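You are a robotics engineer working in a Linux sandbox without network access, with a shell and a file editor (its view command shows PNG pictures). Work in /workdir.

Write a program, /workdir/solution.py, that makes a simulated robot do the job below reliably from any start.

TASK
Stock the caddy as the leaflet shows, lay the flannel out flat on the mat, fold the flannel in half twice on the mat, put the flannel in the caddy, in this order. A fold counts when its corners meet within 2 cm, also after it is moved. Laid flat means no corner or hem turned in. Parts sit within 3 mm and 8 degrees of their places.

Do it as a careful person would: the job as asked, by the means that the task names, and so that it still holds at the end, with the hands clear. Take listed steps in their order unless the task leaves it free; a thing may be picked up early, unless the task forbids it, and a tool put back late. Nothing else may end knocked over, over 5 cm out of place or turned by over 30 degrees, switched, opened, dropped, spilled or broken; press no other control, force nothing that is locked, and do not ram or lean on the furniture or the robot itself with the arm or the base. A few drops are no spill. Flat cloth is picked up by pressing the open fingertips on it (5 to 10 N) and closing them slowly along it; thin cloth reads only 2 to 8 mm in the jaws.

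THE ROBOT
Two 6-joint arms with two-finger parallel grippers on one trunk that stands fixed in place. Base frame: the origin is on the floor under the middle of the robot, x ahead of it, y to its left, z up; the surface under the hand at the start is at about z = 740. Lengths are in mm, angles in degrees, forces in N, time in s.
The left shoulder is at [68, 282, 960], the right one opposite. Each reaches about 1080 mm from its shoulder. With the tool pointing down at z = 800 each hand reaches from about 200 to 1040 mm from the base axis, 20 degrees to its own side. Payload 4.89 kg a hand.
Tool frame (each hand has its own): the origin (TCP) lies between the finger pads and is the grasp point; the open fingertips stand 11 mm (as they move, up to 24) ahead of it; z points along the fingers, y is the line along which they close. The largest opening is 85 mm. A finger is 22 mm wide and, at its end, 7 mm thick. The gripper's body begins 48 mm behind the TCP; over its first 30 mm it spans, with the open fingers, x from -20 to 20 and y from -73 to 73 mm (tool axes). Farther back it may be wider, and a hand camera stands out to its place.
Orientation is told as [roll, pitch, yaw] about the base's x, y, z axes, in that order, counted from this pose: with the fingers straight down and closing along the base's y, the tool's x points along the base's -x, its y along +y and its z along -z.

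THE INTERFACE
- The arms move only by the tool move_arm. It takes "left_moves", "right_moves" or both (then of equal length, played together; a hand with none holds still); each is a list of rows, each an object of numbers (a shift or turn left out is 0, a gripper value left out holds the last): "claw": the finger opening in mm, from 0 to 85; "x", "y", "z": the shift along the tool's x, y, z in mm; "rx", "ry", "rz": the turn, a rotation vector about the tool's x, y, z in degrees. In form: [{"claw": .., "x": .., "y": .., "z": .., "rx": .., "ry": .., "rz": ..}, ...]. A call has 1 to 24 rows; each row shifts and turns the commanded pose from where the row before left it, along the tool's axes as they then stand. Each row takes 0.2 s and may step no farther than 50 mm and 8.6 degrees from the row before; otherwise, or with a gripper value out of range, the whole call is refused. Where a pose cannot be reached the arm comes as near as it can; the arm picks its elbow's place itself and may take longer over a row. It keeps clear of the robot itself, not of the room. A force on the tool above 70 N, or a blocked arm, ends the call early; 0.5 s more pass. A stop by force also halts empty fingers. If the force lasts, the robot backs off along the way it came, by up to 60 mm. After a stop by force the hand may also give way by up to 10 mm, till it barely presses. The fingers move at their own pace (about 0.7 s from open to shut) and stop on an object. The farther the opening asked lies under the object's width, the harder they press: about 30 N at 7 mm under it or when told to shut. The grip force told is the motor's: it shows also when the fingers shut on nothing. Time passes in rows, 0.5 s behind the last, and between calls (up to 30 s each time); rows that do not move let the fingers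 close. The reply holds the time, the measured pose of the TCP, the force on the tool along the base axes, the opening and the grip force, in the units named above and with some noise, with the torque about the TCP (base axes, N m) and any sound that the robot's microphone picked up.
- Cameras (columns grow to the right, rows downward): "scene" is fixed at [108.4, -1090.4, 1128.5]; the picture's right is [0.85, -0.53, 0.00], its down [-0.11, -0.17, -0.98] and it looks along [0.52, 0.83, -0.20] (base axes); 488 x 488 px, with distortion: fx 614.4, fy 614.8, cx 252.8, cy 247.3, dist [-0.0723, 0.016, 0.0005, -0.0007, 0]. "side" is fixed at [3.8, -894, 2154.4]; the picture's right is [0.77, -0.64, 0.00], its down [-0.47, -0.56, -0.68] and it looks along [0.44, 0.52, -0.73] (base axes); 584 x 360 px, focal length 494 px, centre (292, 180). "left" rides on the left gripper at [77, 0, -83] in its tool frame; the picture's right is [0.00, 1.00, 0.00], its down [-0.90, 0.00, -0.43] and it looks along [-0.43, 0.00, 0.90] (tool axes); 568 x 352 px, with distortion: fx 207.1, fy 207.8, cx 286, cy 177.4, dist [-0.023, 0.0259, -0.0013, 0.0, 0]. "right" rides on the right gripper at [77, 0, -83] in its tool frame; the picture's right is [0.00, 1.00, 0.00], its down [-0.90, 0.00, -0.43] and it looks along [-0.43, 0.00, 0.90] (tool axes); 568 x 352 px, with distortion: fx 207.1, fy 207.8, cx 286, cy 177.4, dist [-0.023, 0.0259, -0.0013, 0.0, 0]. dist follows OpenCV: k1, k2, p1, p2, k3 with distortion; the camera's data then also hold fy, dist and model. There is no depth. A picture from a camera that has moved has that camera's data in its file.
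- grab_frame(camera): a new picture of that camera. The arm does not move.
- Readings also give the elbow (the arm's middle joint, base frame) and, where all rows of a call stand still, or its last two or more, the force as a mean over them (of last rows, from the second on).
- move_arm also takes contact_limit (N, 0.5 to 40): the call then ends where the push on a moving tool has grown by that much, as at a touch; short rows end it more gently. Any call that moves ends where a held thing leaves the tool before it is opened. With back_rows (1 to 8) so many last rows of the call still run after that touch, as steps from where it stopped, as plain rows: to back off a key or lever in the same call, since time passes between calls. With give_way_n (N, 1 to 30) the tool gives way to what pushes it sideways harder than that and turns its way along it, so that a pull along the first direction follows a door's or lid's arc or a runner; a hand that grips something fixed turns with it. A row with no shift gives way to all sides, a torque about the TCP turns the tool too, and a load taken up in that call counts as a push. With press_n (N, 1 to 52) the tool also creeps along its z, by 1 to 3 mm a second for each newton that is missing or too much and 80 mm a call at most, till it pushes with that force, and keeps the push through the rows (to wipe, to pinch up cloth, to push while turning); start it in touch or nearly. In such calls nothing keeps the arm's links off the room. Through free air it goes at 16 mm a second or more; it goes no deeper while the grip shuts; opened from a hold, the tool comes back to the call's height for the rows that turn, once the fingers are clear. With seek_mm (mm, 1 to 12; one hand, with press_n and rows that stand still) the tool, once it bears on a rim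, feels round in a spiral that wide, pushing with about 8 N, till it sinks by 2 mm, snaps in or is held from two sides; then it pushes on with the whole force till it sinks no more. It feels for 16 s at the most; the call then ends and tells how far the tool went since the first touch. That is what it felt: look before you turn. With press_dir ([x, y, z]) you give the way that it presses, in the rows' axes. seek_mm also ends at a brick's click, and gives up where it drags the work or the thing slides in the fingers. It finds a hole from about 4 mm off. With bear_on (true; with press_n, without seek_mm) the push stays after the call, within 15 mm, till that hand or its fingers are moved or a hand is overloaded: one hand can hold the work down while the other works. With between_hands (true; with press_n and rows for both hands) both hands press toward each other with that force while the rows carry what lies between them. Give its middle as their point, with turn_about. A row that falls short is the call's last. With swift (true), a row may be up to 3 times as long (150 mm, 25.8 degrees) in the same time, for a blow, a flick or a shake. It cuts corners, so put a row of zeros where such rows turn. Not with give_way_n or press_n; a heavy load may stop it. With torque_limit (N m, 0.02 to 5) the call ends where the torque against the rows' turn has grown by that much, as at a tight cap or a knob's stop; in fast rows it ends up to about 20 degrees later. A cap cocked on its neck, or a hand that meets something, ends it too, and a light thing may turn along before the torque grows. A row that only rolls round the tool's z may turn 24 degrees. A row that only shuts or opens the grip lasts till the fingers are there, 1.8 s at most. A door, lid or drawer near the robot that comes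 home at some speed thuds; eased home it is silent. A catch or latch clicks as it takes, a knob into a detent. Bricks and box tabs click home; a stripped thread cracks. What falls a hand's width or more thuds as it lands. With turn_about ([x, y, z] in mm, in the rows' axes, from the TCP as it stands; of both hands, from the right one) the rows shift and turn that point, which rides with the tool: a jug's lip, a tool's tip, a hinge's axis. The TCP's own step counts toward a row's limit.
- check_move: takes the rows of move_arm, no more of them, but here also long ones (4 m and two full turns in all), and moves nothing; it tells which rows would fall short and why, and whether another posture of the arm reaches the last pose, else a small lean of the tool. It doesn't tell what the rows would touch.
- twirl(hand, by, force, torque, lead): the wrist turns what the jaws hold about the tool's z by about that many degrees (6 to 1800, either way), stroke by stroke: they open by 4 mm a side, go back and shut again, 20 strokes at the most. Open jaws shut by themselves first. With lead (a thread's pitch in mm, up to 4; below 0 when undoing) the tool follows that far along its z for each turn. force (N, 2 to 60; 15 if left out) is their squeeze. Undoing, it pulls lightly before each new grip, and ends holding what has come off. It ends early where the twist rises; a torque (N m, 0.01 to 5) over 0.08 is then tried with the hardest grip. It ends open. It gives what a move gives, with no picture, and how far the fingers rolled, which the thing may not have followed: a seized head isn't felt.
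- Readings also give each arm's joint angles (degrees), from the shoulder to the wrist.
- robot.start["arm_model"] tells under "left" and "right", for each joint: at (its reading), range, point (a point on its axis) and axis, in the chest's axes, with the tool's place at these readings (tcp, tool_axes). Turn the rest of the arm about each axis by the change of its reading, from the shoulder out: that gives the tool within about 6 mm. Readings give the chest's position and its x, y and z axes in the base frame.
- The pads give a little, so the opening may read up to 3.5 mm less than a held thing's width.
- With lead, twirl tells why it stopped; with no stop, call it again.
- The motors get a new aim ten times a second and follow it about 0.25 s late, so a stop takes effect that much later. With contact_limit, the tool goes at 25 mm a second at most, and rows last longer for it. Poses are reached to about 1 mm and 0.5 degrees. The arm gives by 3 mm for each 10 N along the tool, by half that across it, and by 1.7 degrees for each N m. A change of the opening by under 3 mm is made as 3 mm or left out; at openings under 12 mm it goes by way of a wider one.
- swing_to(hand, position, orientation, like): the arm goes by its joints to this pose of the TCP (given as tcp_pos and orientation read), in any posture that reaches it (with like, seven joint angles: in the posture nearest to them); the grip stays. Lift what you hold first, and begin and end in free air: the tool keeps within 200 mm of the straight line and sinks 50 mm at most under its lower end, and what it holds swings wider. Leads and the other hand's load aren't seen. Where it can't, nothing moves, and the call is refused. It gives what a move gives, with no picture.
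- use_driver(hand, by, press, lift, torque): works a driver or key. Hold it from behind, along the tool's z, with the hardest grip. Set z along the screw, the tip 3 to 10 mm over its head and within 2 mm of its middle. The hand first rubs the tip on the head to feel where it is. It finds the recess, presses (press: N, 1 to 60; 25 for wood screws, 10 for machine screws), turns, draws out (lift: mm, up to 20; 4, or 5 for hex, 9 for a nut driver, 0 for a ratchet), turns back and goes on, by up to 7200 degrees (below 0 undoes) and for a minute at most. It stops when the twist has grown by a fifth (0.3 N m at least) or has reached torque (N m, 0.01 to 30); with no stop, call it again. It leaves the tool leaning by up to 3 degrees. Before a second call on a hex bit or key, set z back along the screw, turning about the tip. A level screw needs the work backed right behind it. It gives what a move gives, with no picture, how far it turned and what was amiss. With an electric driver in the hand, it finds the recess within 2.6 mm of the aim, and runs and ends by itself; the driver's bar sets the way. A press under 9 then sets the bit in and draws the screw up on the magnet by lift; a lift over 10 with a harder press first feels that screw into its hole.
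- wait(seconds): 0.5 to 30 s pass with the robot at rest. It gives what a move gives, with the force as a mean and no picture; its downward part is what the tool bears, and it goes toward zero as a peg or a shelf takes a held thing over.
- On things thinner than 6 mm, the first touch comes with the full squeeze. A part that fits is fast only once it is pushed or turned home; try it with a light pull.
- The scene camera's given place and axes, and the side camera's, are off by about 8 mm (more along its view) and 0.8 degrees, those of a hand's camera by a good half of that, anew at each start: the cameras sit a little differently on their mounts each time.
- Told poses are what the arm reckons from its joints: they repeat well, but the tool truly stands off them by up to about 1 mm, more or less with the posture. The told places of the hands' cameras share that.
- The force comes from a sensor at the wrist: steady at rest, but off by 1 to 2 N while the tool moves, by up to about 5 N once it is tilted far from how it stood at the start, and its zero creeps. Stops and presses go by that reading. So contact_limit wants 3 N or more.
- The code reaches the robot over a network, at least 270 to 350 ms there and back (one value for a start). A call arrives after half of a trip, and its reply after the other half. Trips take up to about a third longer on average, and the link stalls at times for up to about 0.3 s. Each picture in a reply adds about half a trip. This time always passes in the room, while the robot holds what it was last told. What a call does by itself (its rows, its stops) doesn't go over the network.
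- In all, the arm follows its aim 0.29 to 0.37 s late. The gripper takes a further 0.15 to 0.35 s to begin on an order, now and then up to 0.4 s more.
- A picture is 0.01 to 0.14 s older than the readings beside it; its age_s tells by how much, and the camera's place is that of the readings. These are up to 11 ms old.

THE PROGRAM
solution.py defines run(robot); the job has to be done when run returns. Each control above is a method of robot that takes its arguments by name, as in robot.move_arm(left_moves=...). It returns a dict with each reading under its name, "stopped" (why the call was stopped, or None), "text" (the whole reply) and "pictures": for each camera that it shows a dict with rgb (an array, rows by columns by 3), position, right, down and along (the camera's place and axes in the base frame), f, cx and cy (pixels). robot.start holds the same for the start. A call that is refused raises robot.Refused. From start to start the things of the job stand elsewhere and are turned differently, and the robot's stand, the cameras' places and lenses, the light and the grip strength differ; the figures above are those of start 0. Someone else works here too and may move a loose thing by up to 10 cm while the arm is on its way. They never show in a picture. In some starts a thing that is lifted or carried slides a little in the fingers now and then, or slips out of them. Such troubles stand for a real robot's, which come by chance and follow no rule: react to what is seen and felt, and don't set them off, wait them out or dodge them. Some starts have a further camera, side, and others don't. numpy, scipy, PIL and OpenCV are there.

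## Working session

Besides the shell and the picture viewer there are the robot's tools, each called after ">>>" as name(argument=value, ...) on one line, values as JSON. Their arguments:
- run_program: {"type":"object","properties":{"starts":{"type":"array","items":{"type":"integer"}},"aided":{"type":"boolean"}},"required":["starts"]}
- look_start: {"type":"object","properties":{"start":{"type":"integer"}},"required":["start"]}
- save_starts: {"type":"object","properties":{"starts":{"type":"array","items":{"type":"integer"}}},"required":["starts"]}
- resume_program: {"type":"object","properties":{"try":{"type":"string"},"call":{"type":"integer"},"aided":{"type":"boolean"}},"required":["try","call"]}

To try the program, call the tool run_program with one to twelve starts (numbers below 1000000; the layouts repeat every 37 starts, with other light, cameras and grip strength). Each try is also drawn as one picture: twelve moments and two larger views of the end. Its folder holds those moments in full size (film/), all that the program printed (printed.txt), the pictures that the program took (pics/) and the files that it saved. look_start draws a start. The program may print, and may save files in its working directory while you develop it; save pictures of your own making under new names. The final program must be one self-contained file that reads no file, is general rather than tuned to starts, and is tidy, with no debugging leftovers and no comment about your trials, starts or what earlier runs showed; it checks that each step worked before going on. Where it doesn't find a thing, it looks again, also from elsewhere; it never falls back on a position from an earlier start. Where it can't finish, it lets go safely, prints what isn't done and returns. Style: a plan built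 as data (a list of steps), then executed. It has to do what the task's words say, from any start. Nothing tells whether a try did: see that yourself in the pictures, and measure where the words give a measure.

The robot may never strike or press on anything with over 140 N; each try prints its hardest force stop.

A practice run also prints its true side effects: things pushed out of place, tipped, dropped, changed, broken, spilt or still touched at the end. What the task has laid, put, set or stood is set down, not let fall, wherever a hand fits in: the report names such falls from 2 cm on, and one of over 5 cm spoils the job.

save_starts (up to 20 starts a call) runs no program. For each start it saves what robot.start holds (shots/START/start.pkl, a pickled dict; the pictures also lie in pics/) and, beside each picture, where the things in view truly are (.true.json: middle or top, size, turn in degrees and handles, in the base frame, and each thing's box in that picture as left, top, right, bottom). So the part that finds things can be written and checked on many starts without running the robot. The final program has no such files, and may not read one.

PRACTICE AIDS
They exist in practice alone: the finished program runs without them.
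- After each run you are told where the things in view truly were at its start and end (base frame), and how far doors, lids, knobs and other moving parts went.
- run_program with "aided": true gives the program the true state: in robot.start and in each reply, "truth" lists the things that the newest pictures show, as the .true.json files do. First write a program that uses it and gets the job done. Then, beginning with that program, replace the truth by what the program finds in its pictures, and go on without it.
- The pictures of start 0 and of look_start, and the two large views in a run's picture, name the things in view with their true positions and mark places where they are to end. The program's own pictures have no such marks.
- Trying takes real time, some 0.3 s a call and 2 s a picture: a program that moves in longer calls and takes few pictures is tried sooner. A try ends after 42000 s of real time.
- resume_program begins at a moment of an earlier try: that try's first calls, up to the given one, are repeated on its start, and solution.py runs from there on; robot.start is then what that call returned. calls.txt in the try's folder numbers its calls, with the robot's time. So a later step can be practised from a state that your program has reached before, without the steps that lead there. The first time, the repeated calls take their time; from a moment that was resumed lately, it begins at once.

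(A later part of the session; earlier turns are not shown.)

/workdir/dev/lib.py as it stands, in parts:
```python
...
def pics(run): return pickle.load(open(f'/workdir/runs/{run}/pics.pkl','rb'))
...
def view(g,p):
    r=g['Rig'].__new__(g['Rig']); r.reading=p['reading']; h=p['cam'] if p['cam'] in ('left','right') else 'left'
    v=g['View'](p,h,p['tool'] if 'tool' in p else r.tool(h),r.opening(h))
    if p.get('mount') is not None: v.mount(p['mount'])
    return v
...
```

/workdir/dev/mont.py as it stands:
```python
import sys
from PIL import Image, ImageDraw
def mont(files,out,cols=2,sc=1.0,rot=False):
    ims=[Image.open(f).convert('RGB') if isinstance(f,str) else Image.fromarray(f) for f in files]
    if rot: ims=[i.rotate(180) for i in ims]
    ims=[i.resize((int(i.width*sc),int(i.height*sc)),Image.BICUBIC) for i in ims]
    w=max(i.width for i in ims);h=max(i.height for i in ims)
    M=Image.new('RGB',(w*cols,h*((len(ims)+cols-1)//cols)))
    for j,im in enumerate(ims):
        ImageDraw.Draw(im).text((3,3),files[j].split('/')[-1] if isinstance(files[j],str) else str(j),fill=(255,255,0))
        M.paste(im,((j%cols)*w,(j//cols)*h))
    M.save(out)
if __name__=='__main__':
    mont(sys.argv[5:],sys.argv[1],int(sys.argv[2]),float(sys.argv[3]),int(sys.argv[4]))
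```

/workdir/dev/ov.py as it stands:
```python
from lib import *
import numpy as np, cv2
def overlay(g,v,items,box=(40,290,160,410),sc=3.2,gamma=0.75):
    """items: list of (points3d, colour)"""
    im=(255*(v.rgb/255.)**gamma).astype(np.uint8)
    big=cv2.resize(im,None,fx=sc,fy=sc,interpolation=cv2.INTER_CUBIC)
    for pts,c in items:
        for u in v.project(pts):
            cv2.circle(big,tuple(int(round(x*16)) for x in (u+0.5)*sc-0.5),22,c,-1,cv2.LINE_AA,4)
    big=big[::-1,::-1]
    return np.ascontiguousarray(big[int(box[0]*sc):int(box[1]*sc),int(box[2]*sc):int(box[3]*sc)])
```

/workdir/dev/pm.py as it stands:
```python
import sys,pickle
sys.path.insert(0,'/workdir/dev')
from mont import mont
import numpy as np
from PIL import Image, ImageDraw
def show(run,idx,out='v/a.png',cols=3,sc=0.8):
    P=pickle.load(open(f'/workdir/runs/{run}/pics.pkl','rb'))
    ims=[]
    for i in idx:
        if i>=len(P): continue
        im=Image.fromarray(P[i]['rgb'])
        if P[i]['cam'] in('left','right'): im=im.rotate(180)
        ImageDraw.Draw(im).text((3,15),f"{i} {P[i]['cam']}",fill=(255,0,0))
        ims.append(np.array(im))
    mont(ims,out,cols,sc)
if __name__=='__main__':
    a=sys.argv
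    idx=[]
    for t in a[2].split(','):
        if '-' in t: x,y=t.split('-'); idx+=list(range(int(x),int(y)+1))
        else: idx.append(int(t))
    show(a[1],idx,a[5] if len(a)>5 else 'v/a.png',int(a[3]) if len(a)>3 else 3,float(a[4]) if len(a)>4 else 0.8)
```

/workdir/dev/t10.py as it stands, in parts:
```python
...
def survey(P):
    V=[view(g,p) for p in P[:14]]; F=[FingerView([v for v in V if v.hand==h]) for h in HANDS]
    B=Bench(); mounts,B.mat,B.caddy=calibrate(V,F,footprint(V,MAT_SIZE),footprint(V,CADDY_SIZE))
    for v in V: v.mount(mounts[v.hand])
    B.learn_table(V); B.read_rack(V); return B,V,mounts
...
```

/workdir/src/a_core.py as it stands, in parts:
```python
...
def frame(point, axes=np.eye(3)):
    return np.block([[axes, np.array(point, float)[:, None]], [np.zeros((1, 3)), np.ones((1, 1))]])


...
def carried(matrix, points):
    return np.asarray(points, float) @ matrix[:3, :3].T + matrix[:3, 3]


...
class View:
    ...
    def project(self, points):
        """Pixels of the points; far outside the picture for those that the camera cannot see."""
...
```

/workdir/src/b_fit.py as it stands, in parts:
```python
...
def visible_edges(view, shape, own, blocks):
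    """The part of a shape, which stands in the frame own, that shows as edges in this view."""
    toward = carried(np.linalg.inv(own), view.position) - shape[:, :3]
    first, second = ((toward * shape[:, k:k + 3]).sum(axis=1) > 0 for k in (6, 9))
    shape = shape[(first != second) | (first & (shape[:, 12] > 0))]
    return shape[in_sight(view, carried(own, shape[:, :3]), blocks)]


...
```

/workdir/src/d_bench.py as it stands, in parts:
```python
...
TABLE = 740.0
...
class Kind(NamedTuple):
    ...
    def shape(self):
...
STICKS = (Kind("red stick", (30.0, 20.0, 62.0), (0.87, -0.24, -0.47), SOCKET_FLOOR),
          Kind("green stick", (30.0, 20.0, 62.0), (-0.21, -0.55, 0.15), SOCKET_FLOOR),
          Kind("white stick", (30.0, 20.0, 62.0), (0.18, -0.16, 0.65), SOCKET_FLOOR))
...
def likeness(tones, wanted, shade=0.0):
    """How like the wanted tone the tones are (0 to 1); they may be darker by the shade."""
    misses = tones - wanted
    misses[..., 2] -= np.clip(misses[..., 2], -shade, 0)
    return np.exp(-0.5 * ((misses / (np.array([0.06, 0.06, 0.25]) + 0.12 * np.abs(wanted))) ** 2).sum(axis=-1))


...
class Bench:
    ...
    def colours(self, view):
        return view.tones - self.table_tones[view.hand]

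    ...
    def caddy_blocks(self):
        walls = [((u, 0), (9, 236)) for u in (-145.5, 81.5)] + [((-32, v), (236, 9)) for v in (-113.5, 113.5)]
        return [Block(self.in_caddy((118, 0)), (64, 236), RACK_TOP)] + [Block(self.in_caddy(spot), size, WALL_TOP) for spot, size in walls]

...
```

```bash
cd /workdir && for r in 013_start0 014_start14 014_start24 015_start0 015_start24; do echo $r; grep -B3 "left the" runs/$r/log.txt | grep "^   t" | sed -E 's/the held.*(R|L) \[/ SLIP \1 [/; s/stopped in row ([0-9]+).* (R|L) \[/ STOP\1 \2 [/' | cut -c1-150; done; grep -h "left the" runs/015_start24/log.txt | head -1 | cut -c1-260; grep -n -A28 "left the" runs/015_start24/log.txt | grep -E "pic|cand|match" | head -20 | cut -c1-100
```

```text
013_start0
   t 72.4 w 2 n 1   R [ 661.9 -260.8  832.5    5.   -15.3  -71.5] F[ 1.2 -0.1  0.5] o42.1 g0.0
   t 74.4 w 3 n 1 {'contact_limit': 5.0}  R [ 662.1 -260.8  805.2    5.   -15.3  -71.5] F[ 1.1 -0.9  1.3] o42.1 g0.0
   t 76.6 w 5 n 1   R [ 662.1 -260.7  805.2    5.1  -15.3  -71.5] F[ 0.9 -1.   1. ] o29.9 g17.8
   t 79.1 w 6 n 13   STOP8 R [ 714.4 -195.4  885.6   13.5   -8.8  -32.6] F[ 0.  -0.5  0.1] o23.0 g0.1
   t 97.9 w 2 n 1   R [ 691.6 -223.5  832.5   10.6  -12.   -48.6] F[ 0.9 -0.9  0.7] o42.1 g0.1
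   t 100.0 w 3 n 1 {'contact_limit': 5.0}  R [ 691.7 -223.5  805.3   10.6  -12.   -48.6] F[ 0.7 -1.3  0.7] o42.1 g0.1
   t 102.4 w 5 n 1   R [ 691.7 -223.5  805.3   10.6  -12.   -48.6] F[ 0.8 -1.1  0.7] o29.9 g18.1
   t 104.1 w 5 n 22   STOP4 R [ 705.6 -205.1  885.2   12.2   -9.5  -37.9] F[ 1.1 -0.7 -0.3] o23.0 g0.0
014_start14
   t 93.7 w 4 n 1   R [ 921.8 -213.8  799.4   44.6   -3.1   -4.1] F[-0.2  1.8 -2. ] o30.0 g21.7
   t 95.9 w 3 n 17   STOP4 R [ 917.5 -180.1  863.9   40.1    1.9    6. ] F[ 0.1  1.3 -1.4] o0.0 g16.2
014_start24
   t 134.2 w 5 n 1   L [761.9  25.5 808.4  -0.5 -32.   89. ] F[ 0.  -0.2  1.1] o30.1 g20.3
   t 136.5 w 6 n 6   STOP4 L [855.7  56.5 845.1  -0.6 -32.1  89.5] F[-1.1 -0.1  0.8] o0.0 g14.7
015_start0
   t 120.3 w 5 n 1   R [ 954.9 -316.7  805.1   13.9   -8.   -29.6] F[ 1.6 -1.   0.9] o29.9 g30.3
   t 122.6 w 4 n 18   STOP5 R [ 943.5 -270.6  866.    11.7   -4.2  -11. ] F[ 0.5 -0.9 -0.3] o0.0 g24.2
015_start24
   t 194.3 w 4 n 1   R [984.3 -71.5 804.2  24.1   1.8   3.7] F[ 0.2 -0.6 -1.5] o30.1 g19.5
   t 196.6 w 3 n 15   STOP4 R [954.5 -60.9 865.4  20.7   5.   15.8] F[ 0.4 -1.2 -2.4] o0.0 g13.9
   t 471.2 w 3 n 1   R [ 760.4 -331.7  771.7   15.9   -0.2   -0.3] F[ 0.1 -1.1 -0.3] o25.3 g20.4
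   t 474.6 w 7 n 11   STOP10 R [894.6 -97.3 839.9   9.6  10.8  48.7] F[-0.9 -1.6 -0.8] o0.0 g15.2
   t 196.6 w 3 n 15  stopped in row 4 (right hand): the held thing left the tool; the commanded pose is now the measured one R [954.5 -60.9 865.4  20.7   5.   15.8] F[ 0.4 -1.2 -2.4] o0.0 g13.9
221-   pic 52 right [[908, 401, 755], [866, 321, 743], [844, 182, 743], [934, 304, 743]] 801.0 0.18
223-   pic 53 right [[908, 401, 755], [866, 321, 743], [844, 182, 743], [934, 304, 743]] 801.0 0.18
225-   pic 54 right [[908, 401, 755], [866, 321, 743], [844, 182, 743], [934, 304, 743]] 801.0 0.18
226-   candidate white stick 0 0.39 [1030.5 -170.9   90. ]
227-   candidate white stick 0 0.19 [1030.5  -56.9  112.5]
228-   candidate white stick 0 0.19 [1042.5   78.1    0. ]
229-   match white stick 0 0.35 0.76 [1036.7, -173.9, 85.1]
230-   match white stick 0 0.31 0.75 [1035.6, -172.0, 120.6]
231-   match white stick 0 0.32 0.82 [1035.8, -167.9, 191.8]
232-   match white stick 0 0.31 0.76 [1035.2, -171.9, 240.1]
233-   match white stick 0 0.23 0.78 [1033.5, -58.8, 92.2]
234-   match white stick 0 0.23 0.75 [1033.1, -60.3, 166.3]
235-   match white stick 0 0.24 0.81 [1034.8, -58.8, 197.3]
236-   match white stick 0 0.19 0.81 [1031.6, -55.5, 240.4]
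237-   match white stick 0 0.16 0.86 [1043.1, 79.1, -3.9]
238-   match white stick 0 0.19 0.84 [1044.4, 80.8, 51.9]
239-   match white stick 0 0.2 0.79 [1045.9, 78.1, 89.0]
240-   match white stick 0 0.25 0.79 [1042.6, 75.9, 126.7]
241-   candidate white stick 1 0.48 [991.5  -8.9  67.5]
242-   candidate white stick 1 0.45 [1027.5 -155.9   90. ]
```

```bash
cd /workdir && grep -h "^STOCK" runs/015_start0/log.txt runs/015_start24/log.txt | grep -v "\] 0 Goal" | cut -c1-220; sed -n 241,275p runs/015_start24/log.txt | cut -c1-90; python dev/pm.py 015_start24 52-54 3 1.0
```

```text
STOCK white stick [ 920.9 -359.6   83.2] 2 Goal(spot=(118.0, 22.0), level=748.0, stance=0, rim=767.7) right [ 918.  -383.9  769.9    3.8   31.8   83.2] [881.  -39.1 803.4  -0.1  58.  -89.9]
STOCK felt drum [ 875.8 -148.1   53.7] 1 Goal(spot=(118.0, -48.0), level=767.7, stance=0, rim=788.0) right [ 865.4 -162.3  768.1   18.9   25.8   53.7] [930.4 -53.7 799.3   0.1  58.  -90.1]
   candidate white stick 1 0.48 [991.5  -8.9  67.5]
   candidate white stick 1 0.45 [1027.5 -155.9   90. ]
   candidate white stick 1 0.44 [1039.5 -173.9  135. ]
   match white stick 1 0.49 0.82 [986.9, -8.1, 79.5]
   match white stick 1 0.28 0.61 [1034.2, -157.0, 95.8]
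   match white stick 1 0.19 0.62 [1037.8, -172.7, 134.8]
   candidate white stick 2 0.61 [991.5  -5.9  90. ]
   candidate white stick 2 0.44 [1042.5 -176.9  135. ]
   candidate white stick 2 0.44 [1033.5 -158.9   90. ]
   match white stick 2 0.44 0.74 [984.5, -7.0, 79.7]
   match white stick 2 0.28 0.74 [1045.6, -180.9, 140.3]
   match white stick 2 0.38 0.23 [1042.6, -159.2, 84.9]
   t 213.6 w 4 n 1   L [640.5 480.8 999.9   0.1  -0.   -0.2] F[-0.2  0.2  0.3] o85.1 g0.1 
   t 217.1 w 7 n 8   L [ 729.9  251.2 1000.9    0.1   -0.    -0.2] F[ 0.   0.2 -0.3] o85.1
   pic 55 left [[908, 401, 755], [866, 321, 743], [844, 182, 743], [934, 304, 743]] 801.0 
   pic 56 right [[908, 401, 755], [866, 321, 743], [844, 182, 743], [934, 304, 743]] 801.0
   t 220.8 w 5 n 8   L [749.4 159.8 959.8  -0.   17.8  55.1] F[ 0.6  0.9 -0.7] o85.1 g0.0 
   pic 57 left [[908, 401, 755], [866, 321, 743], [844, 182, 743], [934, 304, 743]] 801.0 
   pic 58 right [[908, 401, 755], [866, 321, 743], [844, 182, 743], [934, 304, 743]] 801.0
   t 225.3 w 6 n 7   L [839.8 219.4 940.8   8.2   0.4  99.8] F[-0.3  0.4 -0.1] o85.1 g0.0 
   pic 59 left [[908, 401, 755], [866, 321, 743], [844, 182, 743], [934, 304, 743]] 801.0 
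   pic 60 right [[908, 401, 755], [866, 321, 743], [844, 182, 743], [934, 304, 743]] 801.0
   t 231.3 w 10 n 15   L [659.4 249.1 930.1  32.2  -0.1   0.1] F[-1.1  1.5 -0.3] o85.1 g0.
   pic 61 left [[908, 401, 755], [866, 321, 743], [844, 182, 743], [934, 304, 743]] 801.0 
   pic 62 right [[908, 401, 755], [866, 321, 743], [844, 182, 743], [934, 304, 743]] 801.0
   t 235.5 w 6 n 10   L [748.2 340.2 959.9  -0.  -17.8 -54.8] F[-0.8 -0.4  0.1] o85.1 g0.0
   pic 63 left [[908, 401, 755], [866, 321, 743], [844, 182, 743], [934, 304, 743]] 801.0 
   pic 64 right [[908, 401, 755], [866, 321, 743], [844, 182, 743], [934, 304, 743]] 801.0
   t 240.0 w 6 n 7   L [839.7 280.8 940.6   7.8  -0.1 -99.9] F[-0.7  0.4 -0.3] o85.1 g0.1 
   pic 65 left [[908, 401, 755], [866, 321, 743], [844, 182, 743], [934, 304, 743]] 801.0 
   pic 66 right [[908, 401, 755], [866, 321, 743], [844, 182, 743], [934, 304, 743]] 801.0
   t 244.9 w 9 n 14   L [789.7 249.7 960.6 -14.9  -0.1  -0.5] F[ 1.  -0.2 -0.5] o85.1 g0.0
   pic 67 left [[908, 401, 755], [866, 321, 743], [844, 182, 743], [934, 304, 743]] 801.0 
   pic 68 right [[908, 401, 755], [866, 321, 743], [844, 182, 743], [934, 304, 743]] 801.0
caddy 0.52 0.83 [813.88, 9.93, -0.07] [0.5 0.4] [-0.4 -0.5]
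```

View /workdir/v/a.png

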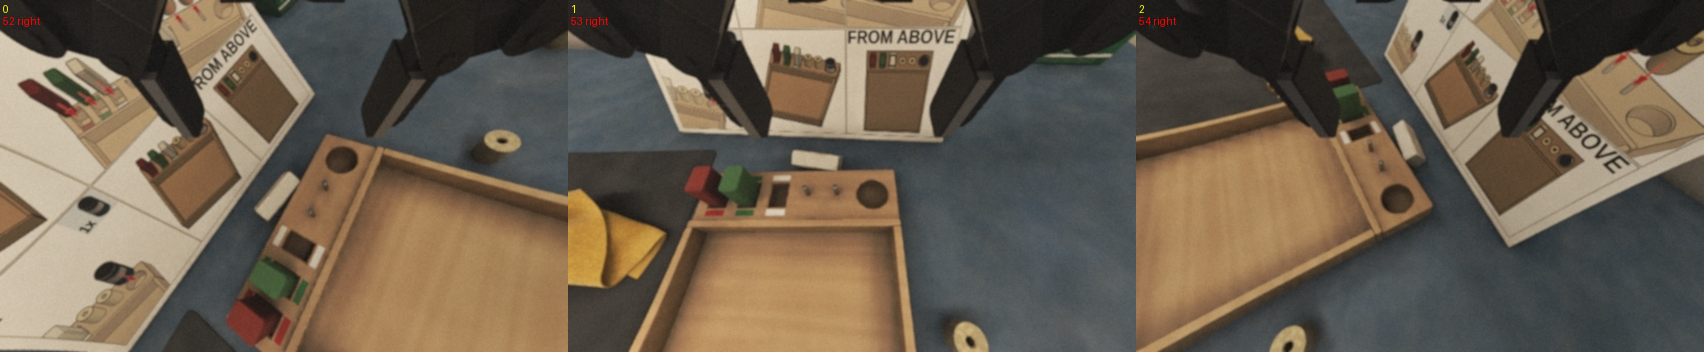

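```bash
cd /workdir/dev; cat > t18.py <<'E'
from t14 import *
import t10
P=pics('015_start24'); B,_,_=t10.survey(P); kind=STICKS[2]
print([t for t in P[53]['truth'] if t['name'][:3]=='whi'])
V=[view(g,P[i]) for i in (52,53,54)]; ims=[];ims2=[]
own=kind.frame(np.array([984.5,-7,79.7]),TABLE,2); own2=kind.frame(np.array([988.5,-8,84]),TABLE,2)
for v in V:
    u=np.array([568,352])-1-v.project(own[:3,3]); box=(u[1]-40,u[1]+40,u[0]-45,u[0]+45)
    ims.append(overlay(g,v,[(carried(o,visible_edges(v,kind.shape(),o,B.caddy_blocks())[:,:3]),c) for o,c in ((own,(0,255,255)),(own2,(255,0,0)))],box=box,sc=6,gamma=0.6))
    w=view(g,P[52]); w.rgb=np.dstack([255*likeness(B.colours(v),kind.tone,0.6)]*3)
    ims2.append(overlay(g,w,[],box=box,sc=6,gamma=1))
mont(ims+ims2,'/workdir/v/a.png',3)
E
python t18.py
```

```text
[{'name': 'white compound stick', 'centre': [986.0, -9.0, 758.0], 'size': [20.0, 30.0, 62.0], 'yaw': -11.0, 'tilt': 90, 'foot_top_z': [740.0, 776.0]}]
```

View /workdir/v/a.png

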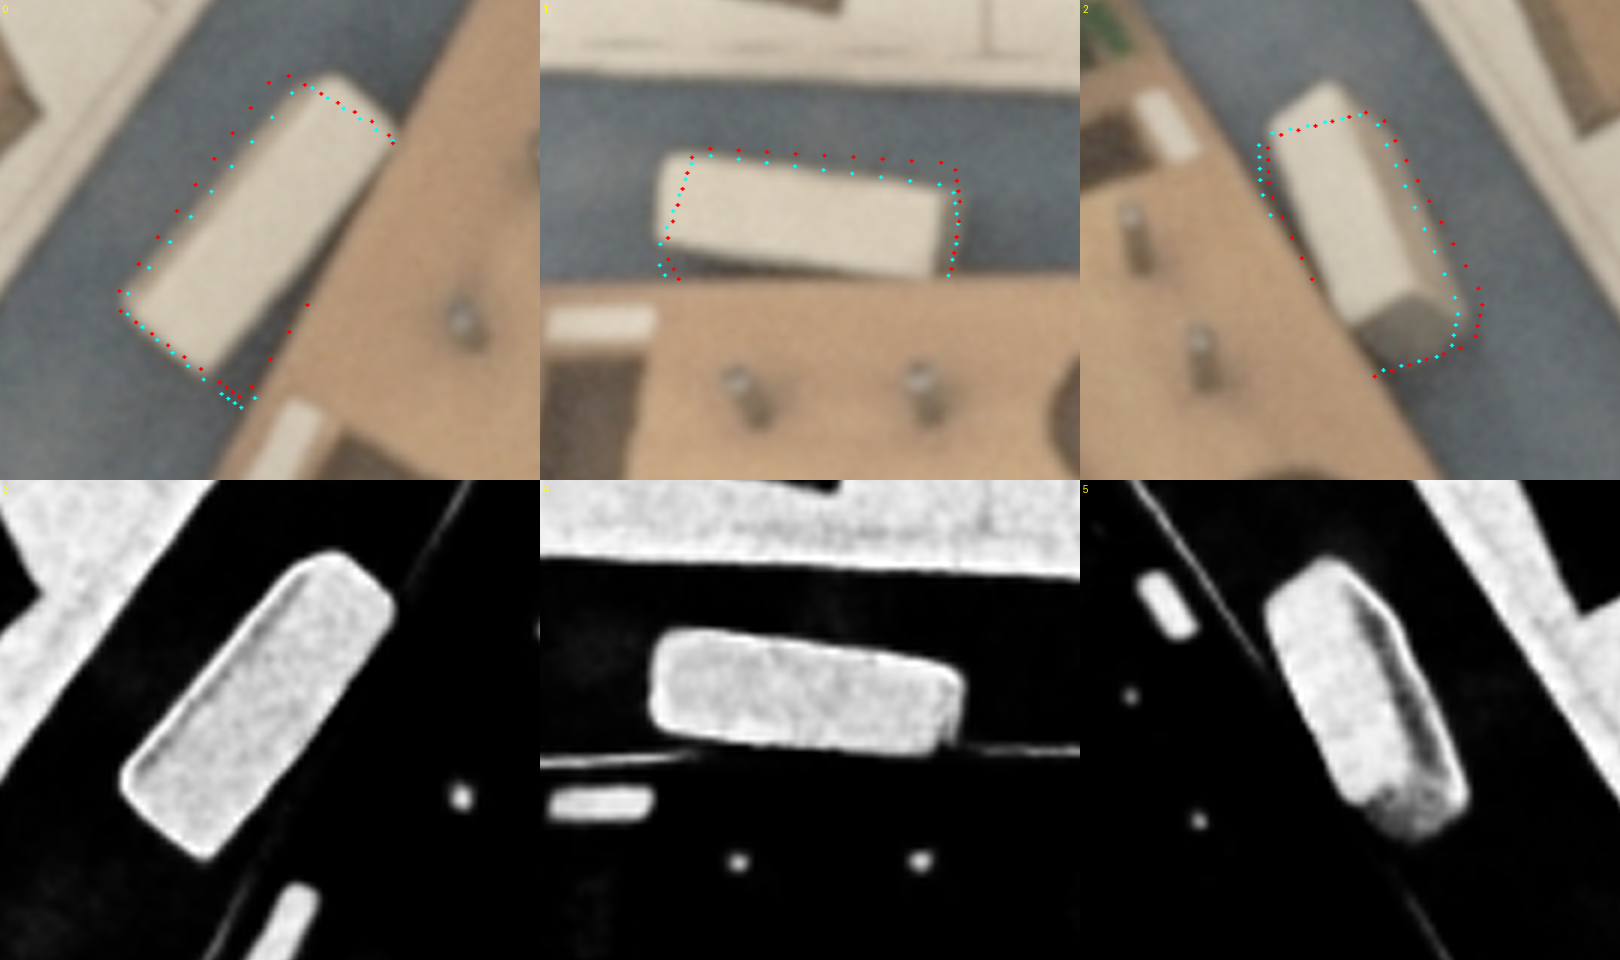

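```bash
cd /workdir && wc -l src/*.py dev/*.py && cat src/a_core.py
```

```text
  329 src/a_core.py
  151 src/b_fit.py
   53 src/c_see.py
  303 src/d_bench.py
  322 src/e_stock.py
   70 dev/base0.py
   13 dev/cam.py
  165 dev/exp1.py
   34 dev/exp2.py
    9 dev/exp3.py
   14 dev/exp4.py
   23 dev/lib.py
   14 dev/mont.py
   11 dev/ov.py
   22 dev/pm.py
   19 dev/pz.py
   18 dev/t1.py
   20 dev/t10.py
   30 dev/t11.py
    9 dev/t12.py
   19 dev/t13.py
   24 dev/t14.py
   27 dev/t15.py
    7 dev/t16.py
    9 dev/t17.py
   12 dev/t18.py
   42 dev/t2.py
   28 dev/t3.py
   15 dev/t4.py
   20 dev/t5.py
   41 dev/t6.py
   18 dev/t7.py
   29 dev/t8.py
   20 dev/t9.py
   66 dev/xc.py
   12 dev/zc.py
 2018 total
"""Stock the polishing caddy, then spread the flannel, fold it twice and put it in the caddy.

Lengths are in mm, angles in degrees, places in the base frame. A hand's pose is the vector
[x, y, z, lean_x, lean_y, yaw]: the tool is turned by yaw about the vertical and then leant, so
that the fingers point toward (lean_x, lean_y) by as many degrees as that vector is long.
"""
import itertools
from functools import cached_property, lru_cache
from typing import NamedTuple
import pickle, time  #D

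import cv2
import numpy as np
from scipy import ndimage, optimize
from scipy.spatial.transform import Rotation

HANDS = ("left", "right")
UP = np.array([0.0, 0.0, 1.0])
TOOL_DOWN = np.diag([-1.0, 1.0, -1.0])
PAD_WIDTH = 22.0
_LOG = open("log.txt", "w")  #D
_PICS = []  #D
np.set_printoptions(precision=1, suppress=True, linewidth=200)  #D
def log(*a):  #D
    print(*[round(float(x), 2) if isinstance(x, (float, np.floating)) else x for x in a], file=_LOG); _LOG.flush()  #D


class Failed(Exception):
    """A step could not be done."""


# ---------------------------------------------------------------- geometry

def heading(angle):
    return np.array([np.cos(np.radians(angle)), np.sin(np.radians(angle))])


def bearing(vector):
    return float(np.degrees(np.arctan2(vector[1], vector[0])))


def wrap(angle, period=360.0):
    return (angle + period / 2) % period - period / 2


def norm(vector):
    return np.linalg.norm(vector, axis=-1)


def unit(vector):
    return np.asarray(vector, float) / max(norm(vector), 1e-9)


def across(vector):
    """The plane vector turned a quarter turn to the left."""
    return np.array([-vector[1], vector[0]])


def at_height(point, z):
    return np.array([point[0], point[1], z], float)


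def pose(point, yaw=0.0, lean=(0.0, 0.0)):
    return np.array([*point[:3], *lean, yaw], float)


def shifted(q, offset):
    return q + np.array([*offset, 0.0, 0.0, 0.0])


def at_least(q, z):
    return shifted(q, max(0.0, z - q[2]) * UP)


def lean_matrix(lean):
    return Rotation.from_rotvec([lean[1], -lean[0], 0.0], degrees=True).as_matrix()


def tool_axes(q):
    return lean_matrix(q[3:5]) @ turn_matrix("z", q[5]) @ TOOL_DOWN


def turn_matrix(axis, angle):
    return Rotation.from_euler(axis, angle, degrees=True).as_matrix()


def frame(point, axes=np.eye(3)):
    return np.block([[axes, np.array(point, float)[:, None]], [np.zeros((1, 3)), np.ones((1, 1))]])


def level_frame(place, z=0.0):
    """The frame at a place [x, y, yaw] of the table."""
    return frame(at_height(place, z), turn_matrix("z", place[2]))


def carried(matrix, points):
    return np.asarray(points, float) @ matrix[:3, :3].T + matrix[:3, 3]


def pose_of(tool):
    """The pose of a hand whose tool has this frame."""
    lean = unit(tool[:2, 2]) * np.degrees(np.arccos(np.clip(-tool[2, 2], -1, 1)))
    return pose(tool[:3, 3], bearing((lean_matrix(lean).T @ tool[:3, :3] @ TOOL_DOWN)[:, 0]), lean)


def tip_ahead(opening):
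    """How far the fingertips stand ahead of the TCP; the linkage swings them forward as they shut."""
    return np.sqrt(57.15 ** 2 - (opening / 2 - 5.1) ** 2) - 32.8


# ---------------------------------------------------------------- the arms

SIDE = {"left": 1.0, "right": -1.0}
UPPER_ARM, FOREARM, WRIST_SIDE, WRIST_AHEAD, WRIST_TO_TCP = 425.0, 392.0, 134.0, 100.0, 242.0


def shoulder(hand):
    return np.array([60.0, 420.0 * SIDE[hand], 960.0])


class Posture:
    """Where the joints of an arm lie for a pose of its hand."""

    def __init__(self, hand, q):
        axes, base, side = tool_axes(q), shoulder(hand), SIDE[hand]
        self.wrist = q[:3] - WRIST_TO_TCP * axes[:, 2]
        flat = (self.wrist - base)[:2]
        self.azimuth = bearing(flat) + side * np.degrees(np.arcsin(min(1.0, WRIST_SIDE / norm(flat))))
        ahead, normal = at_height(heading(self.azimuth), 0), at_height(heading(self.azimuth + 90), 0)
        link = np.cross(axes[:, 2], normal)
        self.regular = norm(link)
        link = unit(link)
        self.inner_wrist = self.wrist - WRIST_AHEAD * link
        self.forearm_end = self.inner_wrist + side * WRIST_SIDE * normal
        out, rise = (self.forearm_end - base) @ ahead, self.forearm_end[2] - base[2]
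        span = np.hypot(out, rise)
        self.spare = min(UPPER_ARM + FOREARM - span, span - 200.0)
        cosine = (UPPER_ARM ** 2 + span ** 2 - FOREARM ** 2) / (2 * UPPER_ARM * span)
        lift = np.arctan2(rise, out) + np.arccos(np.clip(cosine, -1, 1))
        self.elbow = base + UPPER_ARM * (np.cos(lift) * ahead + np.sin(lift) * UP)
        self.roll = np.degrees(np.arctan2(np.cross(-link, axes[:, 0]) @ axes[:, 2], -link @ axes[:, 0]))
        self.roll += 360 * np.round((self.azimuth - q[5] - self.roll) / 360)

    def underside(self):
        """Points under the wrist's joints."""
        disc = np.insert(45 * heading(np.arange(0, 360, 45)).T, 2, -62, axis=1)
        return np.vstack([joint + disc for joint in (self.wrist, self.inner_wrist, self.forearm_end)])

    def fine(self, spare=10.0):
        return self.spare >= spare and abs(self.roll) <= 170 and self.regular > 0.3


def leant_to_reach(hand, point, yaw, toward=None, least=0.0, most=80.0):
    """The pose at this point with the smallest lean (outward, or along the bearing toward) that the arm reaches."""
    if toward is None:
        toward = bearing(point - shoulder(hand))
    for tilt in np.arange(least, most + 0.1, 2.0):
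        q = pose(point, yaw, tilt * heading(toward))
        if Posture(hand, q).spare >= 10:
            break
    return q


# ---------------------------------------------------------------- pictures

class View:
    """A picture of a hand's camera, with the camera's frame and lens and with the frame and opening of the hand."""

    def __init__(self, data, hand, tool, opening):
        self.rgb, self.hand, self.tool, self.opening = data["rgb"].astype(np.float32), hand, tool, opening
        self.told = frame(data["position"], Rotation.from_matrix(np.column_stack([data["right"], data["down"], data["along"]])).as_matrix())
        self.lens = np.array([[data["f"], 0, data["cx"]], [0, data.get("fy", data["f"]), data["cy"]], [0, 0, 1]], float)
        self.dist = np.array(data.get("dist", np.zeros(5)), float)
        self.mount(np.zeros(6))

    @cached_property
    def tones(self):
        """For each pixel: log red over green, log blue over green, and log green."""
        red, green, blue = np.moveaxis(np.log(cv2.GaussianBlur(self.rgb, (0, 0), 0.6) + 2), -1, 0)
        return np.stack([red - green, blue - green, green], -1)

    def mount(self, error):
        """Correct the told place by the shift and the turn with which the camera sits on its mount."""
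        self.position = carried(self.told, error[:3])
        self.axes = self.told[:3, :3] @ Rotation.from_rotvec(error[3:], degrees=True).as_matrix()

    def shows(self, points):
        """Which of the points lie within the picture and not behind the fingers."""
        pixels = self.project(points)
        inside = (pixels > 4).all(-1) & (pixels < np.array(self.rgb.shape[1::-1]) - 5).all(-1)
        eye, ray = (self.position - self.tool[:3, 3]) @ self.tool[:3, :3], (np.asarray(points, float) - self.position) @ self.tool[:3, :3]
        _, y, z = np.moveaxis(eye + ray * (eye[0] - PAD_WIDTH / 2) / np.maximum(-ray[..., :1], 1e-6), -1, 0)
        behind = tip_ahead(self.opening) + 4 - z
        between = (np.abs(y) < 0.85 * self.opening / 2 - 3) & (z > -35)
        return inside & ((behind < 0) | between | (np.abs(y) > self.opening / 2 + 14 + behind))

    def project(self, points):
        """Pixels of the points; far outside the picture for those that the camera cannot see."""
        local = (np.asarray(points, float) - self.position) @ self.axes
        depth = np.maximum(local[..., 2], 1e-3)
        x, y = local[..., 0] / depth, local[..., 1] / depth
        r2 = np.minimum(x * x + y * y, 4.0)
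        k1, k2, p1, p2, k3 = self.dist
        gain = 1 + r2 * (k1 + r2 * (k2 + r2 * k3))
        u = x * gain + 2 * p1 * x * y + p2 * (r2 + 2 * x * x)
        v = y * gain + p1 * (r2 + 2 * y * y) + 2 * p2 * x * y
        pixels = np.stack([u, v], -1) * self.lens.diagonal()[:2] + self.lens[:2, 2]
        return np.where(r2[..., None] < 4.0, pixels, -1000.0)

    def rays(self, pixels):
        pixels = np.asarray(pixels, float)
        ideal = cv2.undistortPoints(pixels.reshape(-1, 1, 2), self.lens, self.dist).reshape(-1, 2)
        rays = np.column_stack([ideal, np.ones(len(ideal))]) @ self.axes.T
        return (rays / norm(rays)[:, None]).reshape(*pixels.shape[:-1], 3)

    def on_plane(self, pixels, point, normal=UP):
        rays = self.rays(pixels)
        return self.position + rays * (((point - self.position) @ normal) / (rays @ normal))[..., None]

    def sample(self, image, points, outside=0.0):
        """The image's values at the pixels where a two-dimensional array of points appears."""
        pixels = self.project(points).astype(np.float32)
        return cv2.remap(image.astype(np.float32), pixels[..., 0], pixels[..., 1], cv2.INTER_LINEAR,
                         borderMode=cv2.BORDER_CONSTANT, borderValue=(outside,) * 3)

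    def edge_strength(self, lines):
        """How fast the colour changes along these lines of pixels; changes of shade count less."""
        slope = slopes(self.rgb, lines)
        return norm(slope - 0.6 * slope.mean(axis=-1, keepdims=True))


def slopes(image, lines):
    return ndimage.gaussian_filter1d(cv2.remap(image, lines[..., 0], lines[..., 1], cv2.INTER_CUBIC), 1.5, axis=1, order=1, mode="nearest")


def triangulate(views, points):
    """The place where the lines of sight through one point per view meet, and the widest miss."""
    rejections = [np.eye(3) - np.outer(d, d) for d in (unit(p - v.position) for v, p in zip(views, points))]
    place = np.linalg.solve(sum(rejections), sum(r @ v.position for r, v in zip(rejections, views)))
    return place, max(norm(r @ (place - v.position)) for r, v in zip(rejections, views))


# ---------------------------------------------------------------- the robot

class Rig:
    """The robot, driven by poses in the base frame."""

    def __init__(self, robot):
        self.robot = robot
        self.reading = robot.start
        self.aim = {hand: self.pose(hand) for hand in HANDS}
        self.mounts = {hand: np.zeros(6) for hand in HANDS}
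        self.eyes = {}

    def tool(self, hand):
        axes = Rotation.from_euler("xyz", self.reading[hand + "_orientation"], degrees=True).as_matrix() @ TOOL_DOWN
        return frame(self.reading[hand + "_tcp_pos"], axes)

    def pose(self, hand, tool=None):
        q = pose_of(self.tool(hand) if tool is None else tool)
        roll = -SIDE[hand] * self.reading[hand + "_joint angles"][6]
        q[5] += 360 * np.round((Posture(hand, q).roll - roll) / 360)
        return q

    def opening(self, hand):
        return self.reading[hand + "_opening"]

    def force(self, hand):
        return np.array(self.reading[hand + "_ft_force"], float)

    def send(self, rows, **options):
        """One call of move_arm; returns why it was stopped, or None."""
        t0 = time.time()  #D
        self.reading = self.robot.move_arm(**{hand + "_moves": moves for hand, moves in rows.items()}, **options)
        log("   t", self.reading["t"], "w", round(time.time() - t0), "n", len(list(rows.values())[0]), options or "", (self.reading["stopped"] or "")[:150], *[f"{h[0].upper()} {self.pose(h)} F{self.force(h)} o{self.opening(h)} g{self.reading[h + '_grasp_force']}" for h in rows])  #D
        return self.reading["stopped"]

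    def move(self, paths, step=45.0, turn=8.4, claw=None, **options):
        """Lead the hands together through their lists of poses; returns why they were stopped, or None."""
        paths = {hand: np.vstack([self.aim[hand], path]) for hand, path in paths.items()}
        legs = np.array([np.diff(path, axis=0) for path in paths.values()])
        turn /= 1 + max(norm(path[:, 3:5]).max() for path in paths.values()) / 200
        counts = np.maximum(norm(legs[..., :3]) / step, norm(legs[..., 3:]) / turn).max(axis=0)
        counts = np.maximum(np.ceil(counts - 1e-6), 1).astype(int)
        marks = np.concatenate([[0]] + [leg + np.arange(1, n + 1) / n for leg, n in enumerate(counts)])
        rows = {}
        for hand, path in paths.items():
            poses = np.column_stack([np.interp(marks, np.arange(len(path)), column) for column in path.T])
            rows[hand] = [row_between(a, b) for a, b in zip(poses, poses[1:])]
            if claw and hand in claw:
                rows[hand][0]["claw"] = float(claw[hand])
        calls = int(np.ceil((len(marks) - 1) / 24))
        size = int(np.ceil((len(marks) - 1) / calls))
        for first in range(0, len(marks) - 1, size):
            stopped = self.send({hand: moves[first:first + size] for hand, moves in rows.items()}, **options)
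            if stopped:
                break
        for hand, path in paths.items():
            now = self.pose(hand)
            astray = norm((now - path[-1])[:3]) > 5 or norm((now - path[-1])[3:]) > 2
            if astray and not stopped: log("   ASTRAY", hand, path[-1], [l for l in self.reading["text"].split("\n") if ":" not in l[:25]])  #D
            self.aim[hand] = now if stopped or astray or "press_n" in options else path[-1]
        return stopped

    def grip(self, openings, **options):
        """Take the jaws through their lists of openings while the arms stand still."""
        stopped = self.send({hand: [{"claw": float(w)} for w in widths] for hand, widths in openings.items()}, **options)
        if stopped or options:
            self.aim.update({hand: self.pose(hand) for hand in openings})
        return stopped

    def look(self, camera):
        reply = self.robot.grab_frame(camera=camera)
        hand = camera if camera in HANDS else "left"
        view = View(reply["pictures"][camera], hand, self.tool(hand), self.opening(hand))
        view.mount(self.mounts.get(camera, np.zeros(6)))
        if camera in self.eyes:
            view.tool = view.told @ np.linalg.inv(self.eyes[hand])
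            self.aim[hand] = self.pose(hand, view.tool)
        view.index = len(_PICS); _PICS.append(dict(reply["pictures"][camera], cam=camera, mount=self.mounts.get(camera), tool=view.tool, truth=reply.get("truth"), reading={k: v for k, v in self.reading.items() if k.startswith(HANDS) or k == "t"}))  #D
        fl = [t for t in reply.get("truth") or [] if t["name"] == "flannel"]  #D
        log("   pic", view.index, camera, *([np.array(fl[0]["own_corners"]).astype(int).tolist(), fl[0]["top_z"], fl[0]["lies_open"]] if fl else []))  #D
        return view


def row_between(a, b):
    axes = tool_axes(a)
    turn = Rotation.from_matrix(axes.T @ tool_axes(b)).as_rotvec(degrees=True)
    return dict(zip(("x", "y", "z", "rx", "ry", "rz"), map(float, [*axes.T @ (b - a)[:3], *turn])))
```

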